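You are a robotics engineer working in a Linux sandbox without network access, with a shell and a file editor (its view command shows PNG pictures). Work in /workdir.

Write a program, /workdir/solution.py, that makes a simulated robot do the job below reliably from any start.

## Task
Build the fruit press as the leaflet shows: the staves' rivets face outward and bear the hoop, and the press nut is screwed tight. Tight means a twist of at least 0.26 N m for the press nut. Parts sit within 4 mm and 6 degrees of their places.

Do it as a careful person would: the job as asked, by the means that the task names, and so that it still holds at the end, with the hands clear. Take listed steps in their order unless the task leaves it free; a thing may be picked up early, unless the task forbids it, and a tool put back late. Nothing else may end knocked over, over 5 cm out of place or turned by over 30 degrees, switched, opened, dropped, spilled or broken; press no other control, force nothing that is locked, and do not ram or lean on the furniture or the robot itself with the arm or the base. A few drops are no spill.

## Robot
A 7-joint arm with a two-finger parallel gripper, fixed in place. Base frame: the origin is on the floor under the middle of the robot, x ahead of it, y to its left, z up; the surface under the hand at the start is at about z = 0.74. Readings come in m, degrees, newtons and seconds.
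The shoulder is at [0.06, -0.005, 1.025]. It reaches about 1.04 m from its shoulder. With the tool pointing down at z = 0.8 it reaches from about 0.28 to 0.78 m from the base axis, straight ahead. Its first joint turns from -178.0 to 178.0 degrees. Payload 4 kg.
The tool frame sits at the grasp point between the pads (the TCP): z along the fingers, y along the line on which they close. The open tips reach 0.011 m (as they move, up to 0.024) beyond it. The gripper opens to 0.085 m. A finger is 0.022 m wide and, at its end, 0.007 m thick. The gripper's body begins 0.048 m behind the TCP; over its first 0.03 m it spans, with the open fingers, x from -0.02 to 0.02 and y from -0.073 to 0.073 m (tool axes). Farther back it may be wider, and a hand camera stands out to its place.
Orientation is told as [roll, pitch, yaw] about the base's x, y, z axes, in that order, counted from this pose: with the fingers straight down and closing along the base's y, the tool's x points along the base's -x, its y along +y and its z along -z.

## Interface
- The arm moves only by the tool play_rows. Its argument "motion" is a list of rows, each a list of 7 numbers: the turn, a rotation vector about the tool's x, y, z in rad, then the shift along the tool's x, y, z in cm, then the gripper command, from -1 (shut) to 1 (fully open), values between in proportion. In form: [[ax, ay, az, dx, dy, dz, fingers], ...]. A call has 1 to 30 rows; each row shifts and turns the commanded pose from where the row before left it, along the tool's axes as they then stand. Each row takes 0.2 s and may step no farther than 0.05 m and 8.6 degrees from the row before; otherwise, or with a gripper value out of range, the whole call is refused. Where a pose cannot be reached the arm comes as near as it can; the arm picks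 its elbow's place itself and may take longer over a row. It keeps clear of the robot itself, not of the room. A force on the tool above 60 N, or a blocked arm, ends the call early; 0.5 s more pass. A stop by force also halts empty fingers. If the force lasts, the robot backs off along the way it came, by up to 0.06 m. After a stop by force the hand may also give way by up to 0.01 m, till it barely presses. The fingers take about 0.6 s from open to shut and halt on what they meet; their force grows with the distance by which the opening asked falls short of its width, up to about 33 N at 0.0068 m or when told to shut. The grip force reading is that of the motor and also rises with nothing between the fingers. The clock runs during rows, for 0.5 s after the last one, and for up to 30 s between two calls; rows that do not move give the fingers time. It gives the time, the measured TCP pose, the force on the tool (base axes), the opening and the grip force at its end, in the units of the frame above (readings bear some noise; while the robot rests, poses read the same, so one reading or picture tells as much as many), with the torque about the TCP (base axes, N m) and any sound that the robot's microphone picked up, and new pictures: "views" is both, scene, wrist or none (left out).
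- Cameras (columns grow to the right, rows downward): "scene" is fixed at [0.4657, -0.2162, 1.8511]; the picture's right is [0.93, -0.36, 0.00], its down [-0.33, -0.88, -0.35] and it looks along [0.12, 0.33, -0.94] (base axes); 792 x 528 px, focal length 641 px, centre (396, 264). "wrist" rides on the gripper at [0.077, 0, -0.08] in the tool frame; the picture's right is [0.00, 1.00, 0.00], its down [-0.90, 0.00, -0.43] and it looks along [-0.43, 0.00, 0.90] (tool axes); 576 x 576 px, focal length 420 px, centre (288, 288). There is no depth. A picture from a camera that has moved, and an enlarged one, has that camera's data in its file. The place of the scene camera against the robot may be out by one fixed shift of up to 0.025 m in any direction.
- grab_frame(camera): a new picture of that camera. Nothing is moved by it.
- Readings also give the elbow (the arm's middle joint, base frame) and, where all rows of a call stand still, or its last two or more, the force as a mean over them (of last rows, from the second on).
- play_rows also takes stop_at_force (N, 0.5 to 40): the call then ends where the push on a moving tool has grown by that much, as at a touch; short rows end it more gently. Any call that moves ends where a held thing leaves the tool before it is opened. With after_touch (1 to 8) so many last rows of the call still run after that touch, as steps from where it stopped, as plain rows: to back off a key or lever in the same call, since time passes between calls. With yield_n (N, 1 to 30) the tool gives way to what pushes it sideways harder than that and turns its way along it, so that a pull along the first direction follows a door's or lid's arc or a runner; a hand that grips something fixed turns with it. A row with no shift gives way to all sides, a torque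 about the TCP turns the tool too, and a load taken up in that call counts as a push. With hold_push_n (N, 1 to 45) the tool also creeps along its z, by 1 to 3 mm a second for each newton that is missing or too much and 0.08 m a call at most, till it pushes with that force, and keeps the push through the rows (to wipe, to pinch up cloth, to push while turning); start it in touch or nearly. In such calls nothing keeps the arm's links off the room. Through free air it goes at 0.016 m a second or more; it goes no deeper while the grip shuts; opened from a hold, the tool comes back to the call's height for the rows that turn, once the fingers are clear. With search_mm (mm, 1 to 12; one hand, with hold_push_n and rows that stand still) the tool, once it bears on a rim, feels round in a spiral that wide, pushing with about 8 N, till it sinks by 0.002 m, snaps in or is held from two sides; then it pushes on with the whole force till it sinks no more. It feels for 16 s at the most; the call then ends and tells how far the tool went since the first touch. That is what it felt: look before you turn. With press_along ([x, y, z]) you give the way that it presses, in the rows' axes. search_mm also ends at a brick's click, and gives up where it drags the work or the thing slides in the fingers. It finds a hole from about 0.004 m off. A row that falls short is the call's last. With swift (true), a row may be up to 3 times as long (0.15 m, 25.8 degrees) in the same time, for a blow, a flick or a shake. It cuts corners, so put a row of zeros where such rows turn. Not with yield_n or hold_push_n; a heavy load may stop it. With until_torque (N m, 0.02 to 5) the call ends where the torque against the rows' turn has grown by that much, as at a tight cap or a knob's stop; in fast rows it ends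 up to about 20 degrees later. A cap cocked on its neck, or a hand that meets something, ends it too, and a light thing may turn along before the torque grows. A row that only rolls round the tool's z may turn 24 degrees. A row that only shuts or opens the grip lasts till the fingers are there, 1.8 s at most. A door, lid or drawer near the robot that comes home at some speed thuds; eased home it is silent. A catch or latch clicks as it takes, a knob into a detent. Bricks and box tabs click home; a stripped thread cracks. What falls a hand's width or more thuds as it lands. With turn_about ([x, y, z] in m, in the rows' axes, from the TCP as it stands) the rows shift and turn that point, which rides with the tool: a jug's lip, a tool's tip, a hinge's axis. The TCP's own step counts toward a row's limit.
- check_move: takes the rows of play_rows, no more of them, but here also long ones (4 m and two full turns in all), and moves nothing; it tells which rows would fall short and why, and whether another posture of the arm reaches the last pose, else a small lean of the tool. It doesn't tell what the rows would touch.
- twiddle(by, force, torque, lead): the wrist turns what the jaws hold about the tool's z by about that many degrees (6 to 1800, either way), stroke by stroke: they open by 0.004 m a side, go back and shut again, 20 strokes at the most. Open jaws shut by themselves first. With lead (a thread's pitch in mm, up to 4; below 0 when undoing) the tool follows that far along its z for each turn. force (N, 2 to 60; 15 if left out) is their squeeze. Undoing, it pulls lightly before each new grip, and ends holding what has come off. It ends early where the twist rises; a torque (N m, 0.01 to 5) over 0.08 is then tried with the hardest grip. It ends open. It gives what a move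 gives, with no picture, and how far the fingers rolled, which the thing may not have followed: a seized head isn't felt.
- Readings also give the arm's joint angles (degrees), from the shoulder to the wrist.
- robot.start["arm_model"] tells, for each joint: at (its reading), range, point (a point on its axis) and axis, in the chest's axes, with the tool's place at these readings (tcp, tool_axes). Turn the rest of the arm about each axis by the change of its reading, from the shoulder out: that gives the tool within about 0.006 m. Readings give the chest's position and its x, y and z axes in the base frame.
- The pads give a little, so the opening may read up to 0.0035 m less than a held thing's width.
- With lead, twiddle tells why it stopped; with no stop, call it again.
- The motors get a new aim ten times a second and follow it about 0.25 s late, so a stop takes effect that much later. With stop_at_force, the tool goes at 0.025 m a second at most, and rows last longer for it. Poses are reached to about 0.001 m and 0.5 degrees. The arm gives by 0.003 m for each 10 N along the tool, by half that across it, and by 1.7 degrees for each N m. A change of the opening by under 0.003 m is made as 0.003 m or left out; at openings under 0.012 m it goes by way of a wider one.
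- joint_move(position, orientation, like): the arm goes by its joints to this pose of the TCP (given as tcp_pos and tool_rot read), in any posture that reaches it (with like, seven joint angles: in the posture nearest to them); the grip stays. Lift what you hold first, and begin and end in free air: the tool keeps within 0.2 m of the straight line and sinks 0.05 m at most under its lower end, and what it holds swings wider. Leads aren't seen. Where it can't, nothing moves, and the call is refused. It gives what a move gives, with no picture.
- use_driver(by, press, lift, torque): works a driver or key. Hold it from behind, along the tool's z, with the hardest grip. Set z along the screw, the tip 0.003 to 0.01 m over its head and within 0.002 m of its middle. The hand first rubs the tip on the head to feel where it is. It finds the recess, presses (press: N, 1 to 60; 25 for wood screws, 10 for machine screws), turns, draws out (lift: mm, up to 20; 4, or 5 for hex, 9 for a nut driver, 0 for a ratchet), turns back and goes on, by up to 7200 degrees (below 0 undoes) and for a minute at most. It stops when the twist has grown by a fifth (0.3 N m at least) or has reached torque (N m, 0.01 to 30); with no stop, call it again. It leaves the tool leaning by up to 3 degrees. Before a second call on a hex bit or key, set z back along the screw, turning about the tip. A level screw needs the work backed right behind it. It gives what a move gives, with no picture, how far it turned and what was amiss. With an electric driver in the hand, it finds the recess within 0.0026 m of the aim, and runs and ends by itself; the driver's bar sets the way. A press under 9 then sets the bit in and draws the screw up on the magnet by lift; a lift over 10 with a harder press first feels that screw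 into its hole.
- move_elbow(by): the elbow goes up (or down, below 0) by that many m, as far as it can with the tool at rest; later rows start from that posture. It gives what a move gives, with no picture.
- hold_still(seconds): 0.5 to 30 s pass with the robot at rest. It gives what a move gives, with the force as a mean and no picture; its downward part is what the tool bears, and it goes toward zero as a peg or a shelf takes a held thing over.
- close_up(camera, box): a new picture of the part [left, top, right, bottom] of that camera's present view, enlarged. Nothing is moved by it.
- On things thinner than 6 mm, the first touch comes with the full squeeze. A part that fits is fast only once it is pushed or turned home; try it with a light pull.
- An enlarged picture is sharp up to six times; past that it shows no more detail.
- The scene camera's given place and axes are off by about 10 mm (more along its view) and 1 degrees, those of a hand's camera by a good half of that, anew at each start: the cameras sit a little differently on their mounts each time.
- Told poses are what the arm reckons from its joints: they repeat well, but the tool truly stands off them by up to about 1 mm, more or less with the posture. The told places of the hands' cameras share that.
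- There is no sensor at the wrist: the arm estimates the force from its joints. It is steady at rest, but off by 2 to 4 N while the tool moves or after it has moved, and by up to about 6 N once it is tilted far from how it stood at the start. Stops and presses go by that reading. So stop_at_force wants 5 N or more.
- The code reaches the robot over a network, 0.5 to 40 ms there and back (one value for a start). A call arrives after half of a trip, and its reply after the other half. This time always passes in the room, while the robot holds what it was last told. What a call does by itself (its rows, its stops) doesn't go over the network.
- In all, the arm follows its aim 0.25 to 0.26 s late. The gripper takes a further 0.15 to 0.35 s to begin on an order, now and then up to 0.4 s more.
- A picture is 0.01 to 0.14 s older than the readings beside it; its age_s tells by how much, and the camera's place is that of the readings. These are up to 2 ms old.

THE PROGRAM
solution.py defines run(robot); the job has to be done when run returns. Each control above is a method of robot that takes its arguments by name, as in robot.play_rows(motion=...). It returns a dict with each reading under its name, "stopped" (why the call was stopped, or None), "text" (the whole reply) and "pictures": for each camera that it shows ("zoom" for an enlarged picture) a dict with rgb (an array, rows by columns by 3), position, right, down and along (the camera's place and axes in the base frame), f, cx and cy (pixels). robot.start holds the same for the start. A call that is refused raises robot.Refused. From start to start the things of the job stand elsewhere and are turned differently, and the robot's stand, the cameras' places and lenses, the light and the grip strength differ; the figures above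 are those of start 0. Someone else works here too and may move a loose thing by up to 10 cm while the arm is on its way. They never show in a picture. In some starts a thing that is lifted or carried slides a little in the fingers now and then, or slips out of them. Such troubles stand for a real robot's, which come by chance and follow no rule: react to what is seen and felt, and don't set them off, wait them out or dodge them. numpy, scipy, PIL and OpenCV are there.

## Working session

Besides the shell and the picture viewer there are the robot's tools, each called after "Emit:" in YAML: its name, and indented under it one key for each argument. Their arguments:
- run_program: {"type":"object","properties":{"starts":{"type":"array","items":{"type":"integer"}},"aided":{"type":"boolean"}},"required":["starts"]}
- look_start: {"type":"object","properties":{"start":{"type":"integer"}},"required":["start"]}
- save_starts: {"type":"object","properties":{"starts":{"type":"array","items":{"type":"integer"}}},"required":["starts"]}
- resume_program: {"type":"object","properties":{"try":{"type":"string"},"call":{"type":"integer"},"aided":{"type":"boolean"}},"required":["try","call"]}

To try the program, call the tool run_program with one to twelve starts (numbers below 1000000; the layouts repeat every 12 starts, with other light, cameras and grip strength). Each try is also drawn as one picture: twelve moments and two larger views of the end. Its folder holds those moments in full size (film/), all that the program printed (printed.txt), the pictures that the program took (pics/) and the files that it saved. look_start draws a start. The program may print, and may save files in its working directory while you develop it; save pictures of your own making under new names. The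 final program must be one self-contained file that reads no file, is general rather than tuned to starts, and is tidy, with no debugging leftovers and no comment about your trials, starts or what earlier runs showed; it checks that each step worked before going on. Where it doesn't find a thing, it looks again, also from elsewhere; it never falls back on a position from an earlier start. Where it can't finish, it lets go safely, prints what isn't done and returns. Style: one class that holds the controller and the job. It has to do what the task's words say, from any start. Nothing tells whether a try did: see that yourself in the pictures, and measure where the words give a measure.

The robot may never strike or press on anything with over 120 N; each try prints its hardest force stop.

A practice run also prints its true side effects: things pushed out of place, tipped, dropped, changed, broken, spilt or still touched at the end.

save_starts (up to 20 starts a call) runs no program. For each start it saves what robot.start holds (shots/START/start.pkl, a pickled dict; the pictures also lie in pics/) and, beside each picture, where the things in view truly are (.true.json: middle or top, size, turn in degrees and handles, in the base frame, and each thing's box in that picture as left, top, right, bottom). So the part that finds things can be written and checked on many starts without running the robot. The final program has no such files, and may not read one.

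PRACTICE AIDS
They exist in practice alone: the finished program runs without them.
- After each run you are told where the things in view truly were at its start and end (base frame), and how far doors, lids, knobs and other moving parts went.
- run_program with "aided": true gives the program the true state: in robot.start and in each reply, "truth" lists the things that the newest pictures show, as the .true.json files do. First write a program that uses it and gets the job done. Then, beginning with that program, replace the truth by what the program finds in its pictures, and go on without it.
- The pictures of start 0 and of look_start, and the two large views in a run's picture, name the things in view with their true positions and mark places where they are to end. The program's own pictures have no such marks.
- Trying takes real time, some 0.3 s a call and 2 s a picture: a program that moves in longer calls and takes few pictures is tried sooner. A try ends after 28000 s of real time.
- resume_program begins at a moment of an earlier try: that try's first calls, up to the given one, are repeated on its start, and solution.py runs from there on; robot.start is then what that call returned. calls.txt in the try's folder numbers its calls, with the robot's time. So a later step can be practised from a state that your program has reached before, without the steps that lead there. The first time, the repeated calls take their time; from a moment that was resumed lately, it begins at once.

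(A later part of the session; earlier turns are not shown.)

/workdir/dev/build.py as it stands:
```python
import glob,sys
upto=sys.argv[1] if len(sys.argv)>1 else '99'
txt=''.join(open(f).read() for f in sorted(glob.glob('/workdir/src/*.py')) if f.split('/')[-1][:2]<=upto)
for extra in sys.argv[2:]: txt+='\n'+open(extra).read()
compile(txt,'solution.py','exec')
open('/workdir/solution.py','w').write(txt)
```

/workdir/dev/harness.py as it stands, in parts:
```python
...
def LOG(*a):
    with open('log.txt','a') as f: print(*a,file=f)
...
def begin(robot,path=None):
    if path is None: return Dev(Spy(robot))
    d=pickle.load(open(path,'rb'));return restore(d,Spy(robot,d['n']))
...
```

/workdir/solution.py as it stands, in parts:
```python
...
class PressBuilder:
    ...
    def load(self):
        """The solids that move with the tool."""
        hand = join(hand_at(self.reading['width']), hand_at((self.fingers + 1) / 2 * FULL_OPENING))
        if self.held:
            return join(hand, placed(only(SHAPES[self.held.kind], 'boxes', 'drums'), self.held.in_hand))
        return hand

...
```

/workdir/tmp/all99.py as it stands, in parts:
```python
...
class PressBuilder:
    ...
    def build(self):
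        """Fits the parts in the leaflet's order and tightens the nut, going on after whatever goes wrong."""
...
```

```bash
cd /workdir && sed -n '/def pictures_from/,/^    def [a-z_]*(self.*:$/p' solution.py | head -24; python3 - <<'E'
import glob,json,numpy as np
f=sorted(glob.glob('runs/060_start3008/pics/*wrist.json'),key=lambda p:int(p.split('/')[-1].split('_')[0]))
calls=[l.split() for l in open('runs/060_start3008/calls.txt') if l[0].isdigit()]
g=[c for c in calls if c[3]=='grab_frame']
print(len(f),len(g))
f=f[-len(g):]
for p,c in zip(f,g):
    j=json.load(open(p)); P=np.array(j['position'])
    if np.hypot(*P[:2])<0.40 and float(c[1])>120: print(c[0],c[1],p.split('/')[-1],P.round(2),np.round(j['along'],2))
E
```

```text
    def pictures_from(self, poses):
        return [self.snap() for _ in self.visit(poses)]

    def choose_views(self, points, aims, distance, count, slants=(30,), blockers=None, known=(), faces=None):
242 242
147 259.0 173_wrist.json [0.09 0.3  0.99] [ 0.33  0.27 -0.9 ]
329 513.0 367_wrist.json [0.1  0.39 0.97] [ 0.69  0.5  -0.52]
566 848.5 613_wrist.json [0.07 0.38 1.  ] [ 0.69  0.5  -0.52]
631 948.5 680_wrist.json [0.03 0.31 0.97] [ 0.26  0.81 -0.52]
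710 1059.6 761_wrist.json [0.35 0.16 0.97] [ 0.25  0.82 -0.52]
851 1258.4 906_wrist.json [0.32 0.08 1.07] [ 0.69  0.5  -0.52]
947 1400.0 1004_wrist.json [0.15 0.31 0.93] [ 0.5  -0.31 -0.81]
975 1438.4 1032_wrist.json [0.37 0.01 0.93] [ 0.22  0.38 -0.9 ]
1265 1900.1 1328_wrist.json [0.28 0.22 1.08] [ 0.85  0.01 -0.52]
```

```bash
cd /workdir && cat dev/t2.py && python3 dev/build.py 99 dev/harness.py dev/t2.py
```

```text
def run(robot):
    B=begin(robot);B.build();B.checkpoint('end')
```

Emit:
resume_program:
  try: "060_start3008"
  call: 0

```text
refused: call: 1 to 1271 in that try
```

```bash
cd /workdir && cp tmp/final_bak16.py solution.py && d=$(ls -d runs/061* 2>/dev/null) && echo $d && grep -n -B8 -A5 "arm was blocked" $d/log.txt | cut -c1-200 | head -50; grep TROUBLE $d/log.txt | cut -c1-200
```

```text
grep: /log.txt: No such file or directory
```

```bash
cd /workdir && sed -n '/^def begin/,$p' dev/harness.py | head -30; head -8 runs/060_start3008/calls.txt; sed -n '/^class PressBuilder/,/def play/p' solution.py
```

```text
def begin(robot,path=None):
    if path is None: return Dev(Spy(robot))
    d=pickle.load(open(path,'rb'));return restore(d,Spy(robot,d['n']))
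SPENT={};T0=time.time();KEEP=True
1 3.0 s play_rows
2 4.0 s hold_still
3 4.0 s grab_frame
4 6.3 s play_rows
5 7.3 s hold_still
6 7.3 s grab_frame
7 7.3 s close_up
8 10.2 s play_rows
class PressBuilder:
    """Drives the arm and builds the fruit press."""

    def __init__(self, robot):
        self.robot = robot
        self.arm = arm_of(robot.start)
        self.reading = robot.start
        self.aim = self.tool
        self.fingers = 1.0
        picture = robot.start['pictures']['wrist']
        self.told_axes = self.tool[:3, :3].T @ camera_pose(picture)[:3, :3]
        self.mount = inv(self.tool) @ camera_pose(picture)
        self.press = None
        self.drift = np.eye(4)
        self.surroundings = shape()
        self.parts = []
        self.held = None
        self.missing = []
        self.mishaps = []
        self.fresh_looks = 6
        self.surveys = 0
        self.located = self.reviewed = self.balked = self.tight = False
        self.views = []
        self.grey = 0.0
        self.settled = True
        self.lens = {'f': picture['f'], 'centre': np.array([picture['cx'], picture['cy']]),
                     'size': np.array(picture['rgb'].shape[1::-1])}

    # ------------------------------------------------------------ moving

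    @property
    def tool(self):
        return tool_pose(self.reading)

    @property
    def base(self):
        """The pose of the press's base, which stands free on the board and may have drifted from where it was."""
        return self.press @ self.drift

    def play(self, poses, free=True, **options):
```

Emit:
save_starts:
  starts: [3008]

```text
shots/3008: start.pkl, pics/000_scene.true.json, pics/000_wrist.true.json
```

```bash
cd /workdir && cat > tmp/t_replay.py <<'E'
KEEP=False
class First:
    def __init__(s,robot):
        s.robot=robot;s.Refused=robot.Refused;s.first=robot.start;s.start=pickle.load(open('/workdir/shots/3008/start.pkl','rb'))
    def __getattr__(s,name):
        def f(**k):
            if s.first is not None:
                r,s.first=s.first,None;return r
            r=getattr(s.robot,name)(**k)
            if r.get('stopped') and 'blocked' in r['stopped']:
                LOG('BLOCKED',r['text']);h=s.robot.hold_still(seconds=1.0);LOG('AT REST',h['text'])
                cv2.imwrite('blocked_scene.png',s.robot.grab_frame(camera='scene')['pictures']['scene']['rgb'][...,::-1])
                raise SystemExit
            return r
        return f
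def run(robot):
    B=begin(First(robot))
    try: B.build()
    except SystemExit: pass
E
python3 dev/build.py 99 dev/harness.py tmp/t_replay.py; ls shots/3008
```

```text
pics
start.pkl
```

Emit:
resume_program:
  try: "060_start3008"
  call: 1

```text
start 3008: the program ran to its end; ended at 2145 s after 1438 calls; force stops 0; side effects: none; picture: runs/062_start3008/film.png
truly, at the start (base frame, m): press stave middle [0.486, 0.576, 0.746], turned 92.0 degrees; press stave middle [0.347, 0.656, 0.795], turned 7.0 degrees; press stave middle [0.197, 0.563, 0.795], turned 75.0 degrees; press stave middle [0.219, 0.3, 0.755], turned -166.0 degrees; press stave middle [0.474, 0.471, 0.757], turned -125.0 degrees; press stave middle [0.133, 0.496, 0.795], turned 101.0 degrees; press stave middle [0.177, 0.514, 0.795], turned -109.0 degrees; press stave middle [0.146, 0.352, 0.795], turned -51.0 degrees; press stave middle [0.534, 0.485, 0.753], turned -147.0 degrees; press stave middle [0.433, 0.613, 0.748], turned 85.0 degrees; pressing block middle [0.254, 0.241, 0.767], turned -79.0 degrees; pressing block middle [0.415, 0.079, 0.765], turned 175.0 degrees; drain tube middle [0.284, 0.633, 0.782], turned 164.0 degrees; press hoop middle [0.745, 0.115, 0.76], turned -45.0 degrees; pressing plate middle [0.601, 0.035, 0.767], turned -45.0 degrees; thrust disc middle [0.826, -0.192, 0.746], turned 51.0 degrees
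truly, at the end (base frame, m): press stave middle [0.477, 0.18, 0.842], turned -45.0 degrees; press stave middle [0.459, 0.216, 0.842], turned -81.0 degrees; press stave middle [0.58, 0.196, 0.842], turned 63.0 degrees; press stave middle [0.569, 0.272, 0.842], turned 135.0 degrees; press stave middle [0.552, 0.168, 0.842], turned 27.0 degrees; press stave middle [0.465, 0.255, 0.842], turned -117.0 degrees; press stave middle [0.513, 0.162, 0.842], turned -9.0 degrees; press stave middle [0.493, 0.284, 0.842], turned -153.0 degrees; press stave middle [0.587, 0.236, 0.842], turned 99.0 degrees; pressing block middle [0.548, 0.247, 0.902], turned 133.0 degrees; pressing block middle [0.5, 0.204, 0.902], turned -47.0 degrees; drain tube middle [0.523, 0.226, 0.829], turned -123.0 degrees; press hoop middle [0.522, 0.226, 0.88], turned 135.0 degrees; pressing plate middle [0.524, 0.225, 0.888], turned -47.0 degrees; thrust disc middle [0.523, 0.226, 0.926], turned 97.0 degrees; brass washer middle [0.523, 0.226, 0.933], turned -45.0 degrees
Setback: the stave is not where it was
Setback: the block is not where it was
Setback: the block has slipped out of the fingers
Setback: the block has slipped out of the fingers
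Setback: the washer has slid too far in the fingers
The press is built and its nut is tight.
```

```bash
cd /workdir && cp tmp/final_bak16.py solution.py && d=$(ls -d runs/061* 2>/dev/null) && echo $d && grep -n -B10 -A32 "^BLOCKED" $d/log.txt | cut -c1-220 | head -60; grep TROUBLE $d/log.txt | cut -c1-200
```

```text
grep: /log.txt: No such file or directory
```

```bash
cd /workdir && cmp solution.py runs/060_start3011/solution.py && cmp solution.py runs/059_start3000/solution.py && echo "solution.py = the file of the 12 final tries"; grep -c -E "BLOCKED|arm was blocked" runs/062_start3008/log.txt; grep "hold Mz" runs/062_start3008/log.txt | tail -3; awk 'length>120' solution.py | wc -l; grep -n -E "open\(|pickle|imwrite|LOG\(|^import|^from" solution.py; for d in runs/059_* runs/060_*; do echo "$d slipped=$(grep -c 'slipped out' $d/printed.txt) slid=$(grep -c 'slid too far' $d/printed.txt) $(tail -1 $d/printed.txt)"; done
```

```text
solution.py = the file of the 12 final tries
0
   hold Mz 0.56
   hold Mz 0.54
   hold Mz 0.93
0
6:import functools
7:import heapq
8:import itertools
9:from types import SimpleNamespace as Record
11:import cv2
12:import numpy as np
13:from scipy.spatial import cKDTree
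14:from scipy.spatial.transform import Rotation
runs/059_start3000 slipped=0 slid=0 The press is built and its nut is tight.
runs/059_start3001 slipped=0 slid=0 The press is built and its nut is tight.
runs/059_start3002 slipped=0 slid=1 The press is built and its nut is tight.
runs/059_start3003 slipped=0 slid=0 The press is built and its nut is tight.
runs/059_start3004 slipped=0 slid=0 The press is built and its nut is tight.
runs/059_start3005 slipped=1 slid=0 The press is built and its nut is tight.
runs/060_start3006 slipped=1 slid=0 The press is built and its nut is tight.
runs/060_start3007 slipped=0 slid=0 The press is built and its nut is tight.
runs/060_start3008 slipped=1 slid=0 The press is built and its nut is tight.
runs/060_start3009 slipped=0 slid=0 The press is built and its nut is tight.
runs/060_start3010 slipped=0 slid=0 The press is built and its nut is tight.
runs/060_start3011 slipped=2 slid=0 The press is built and its nut is tight.
```

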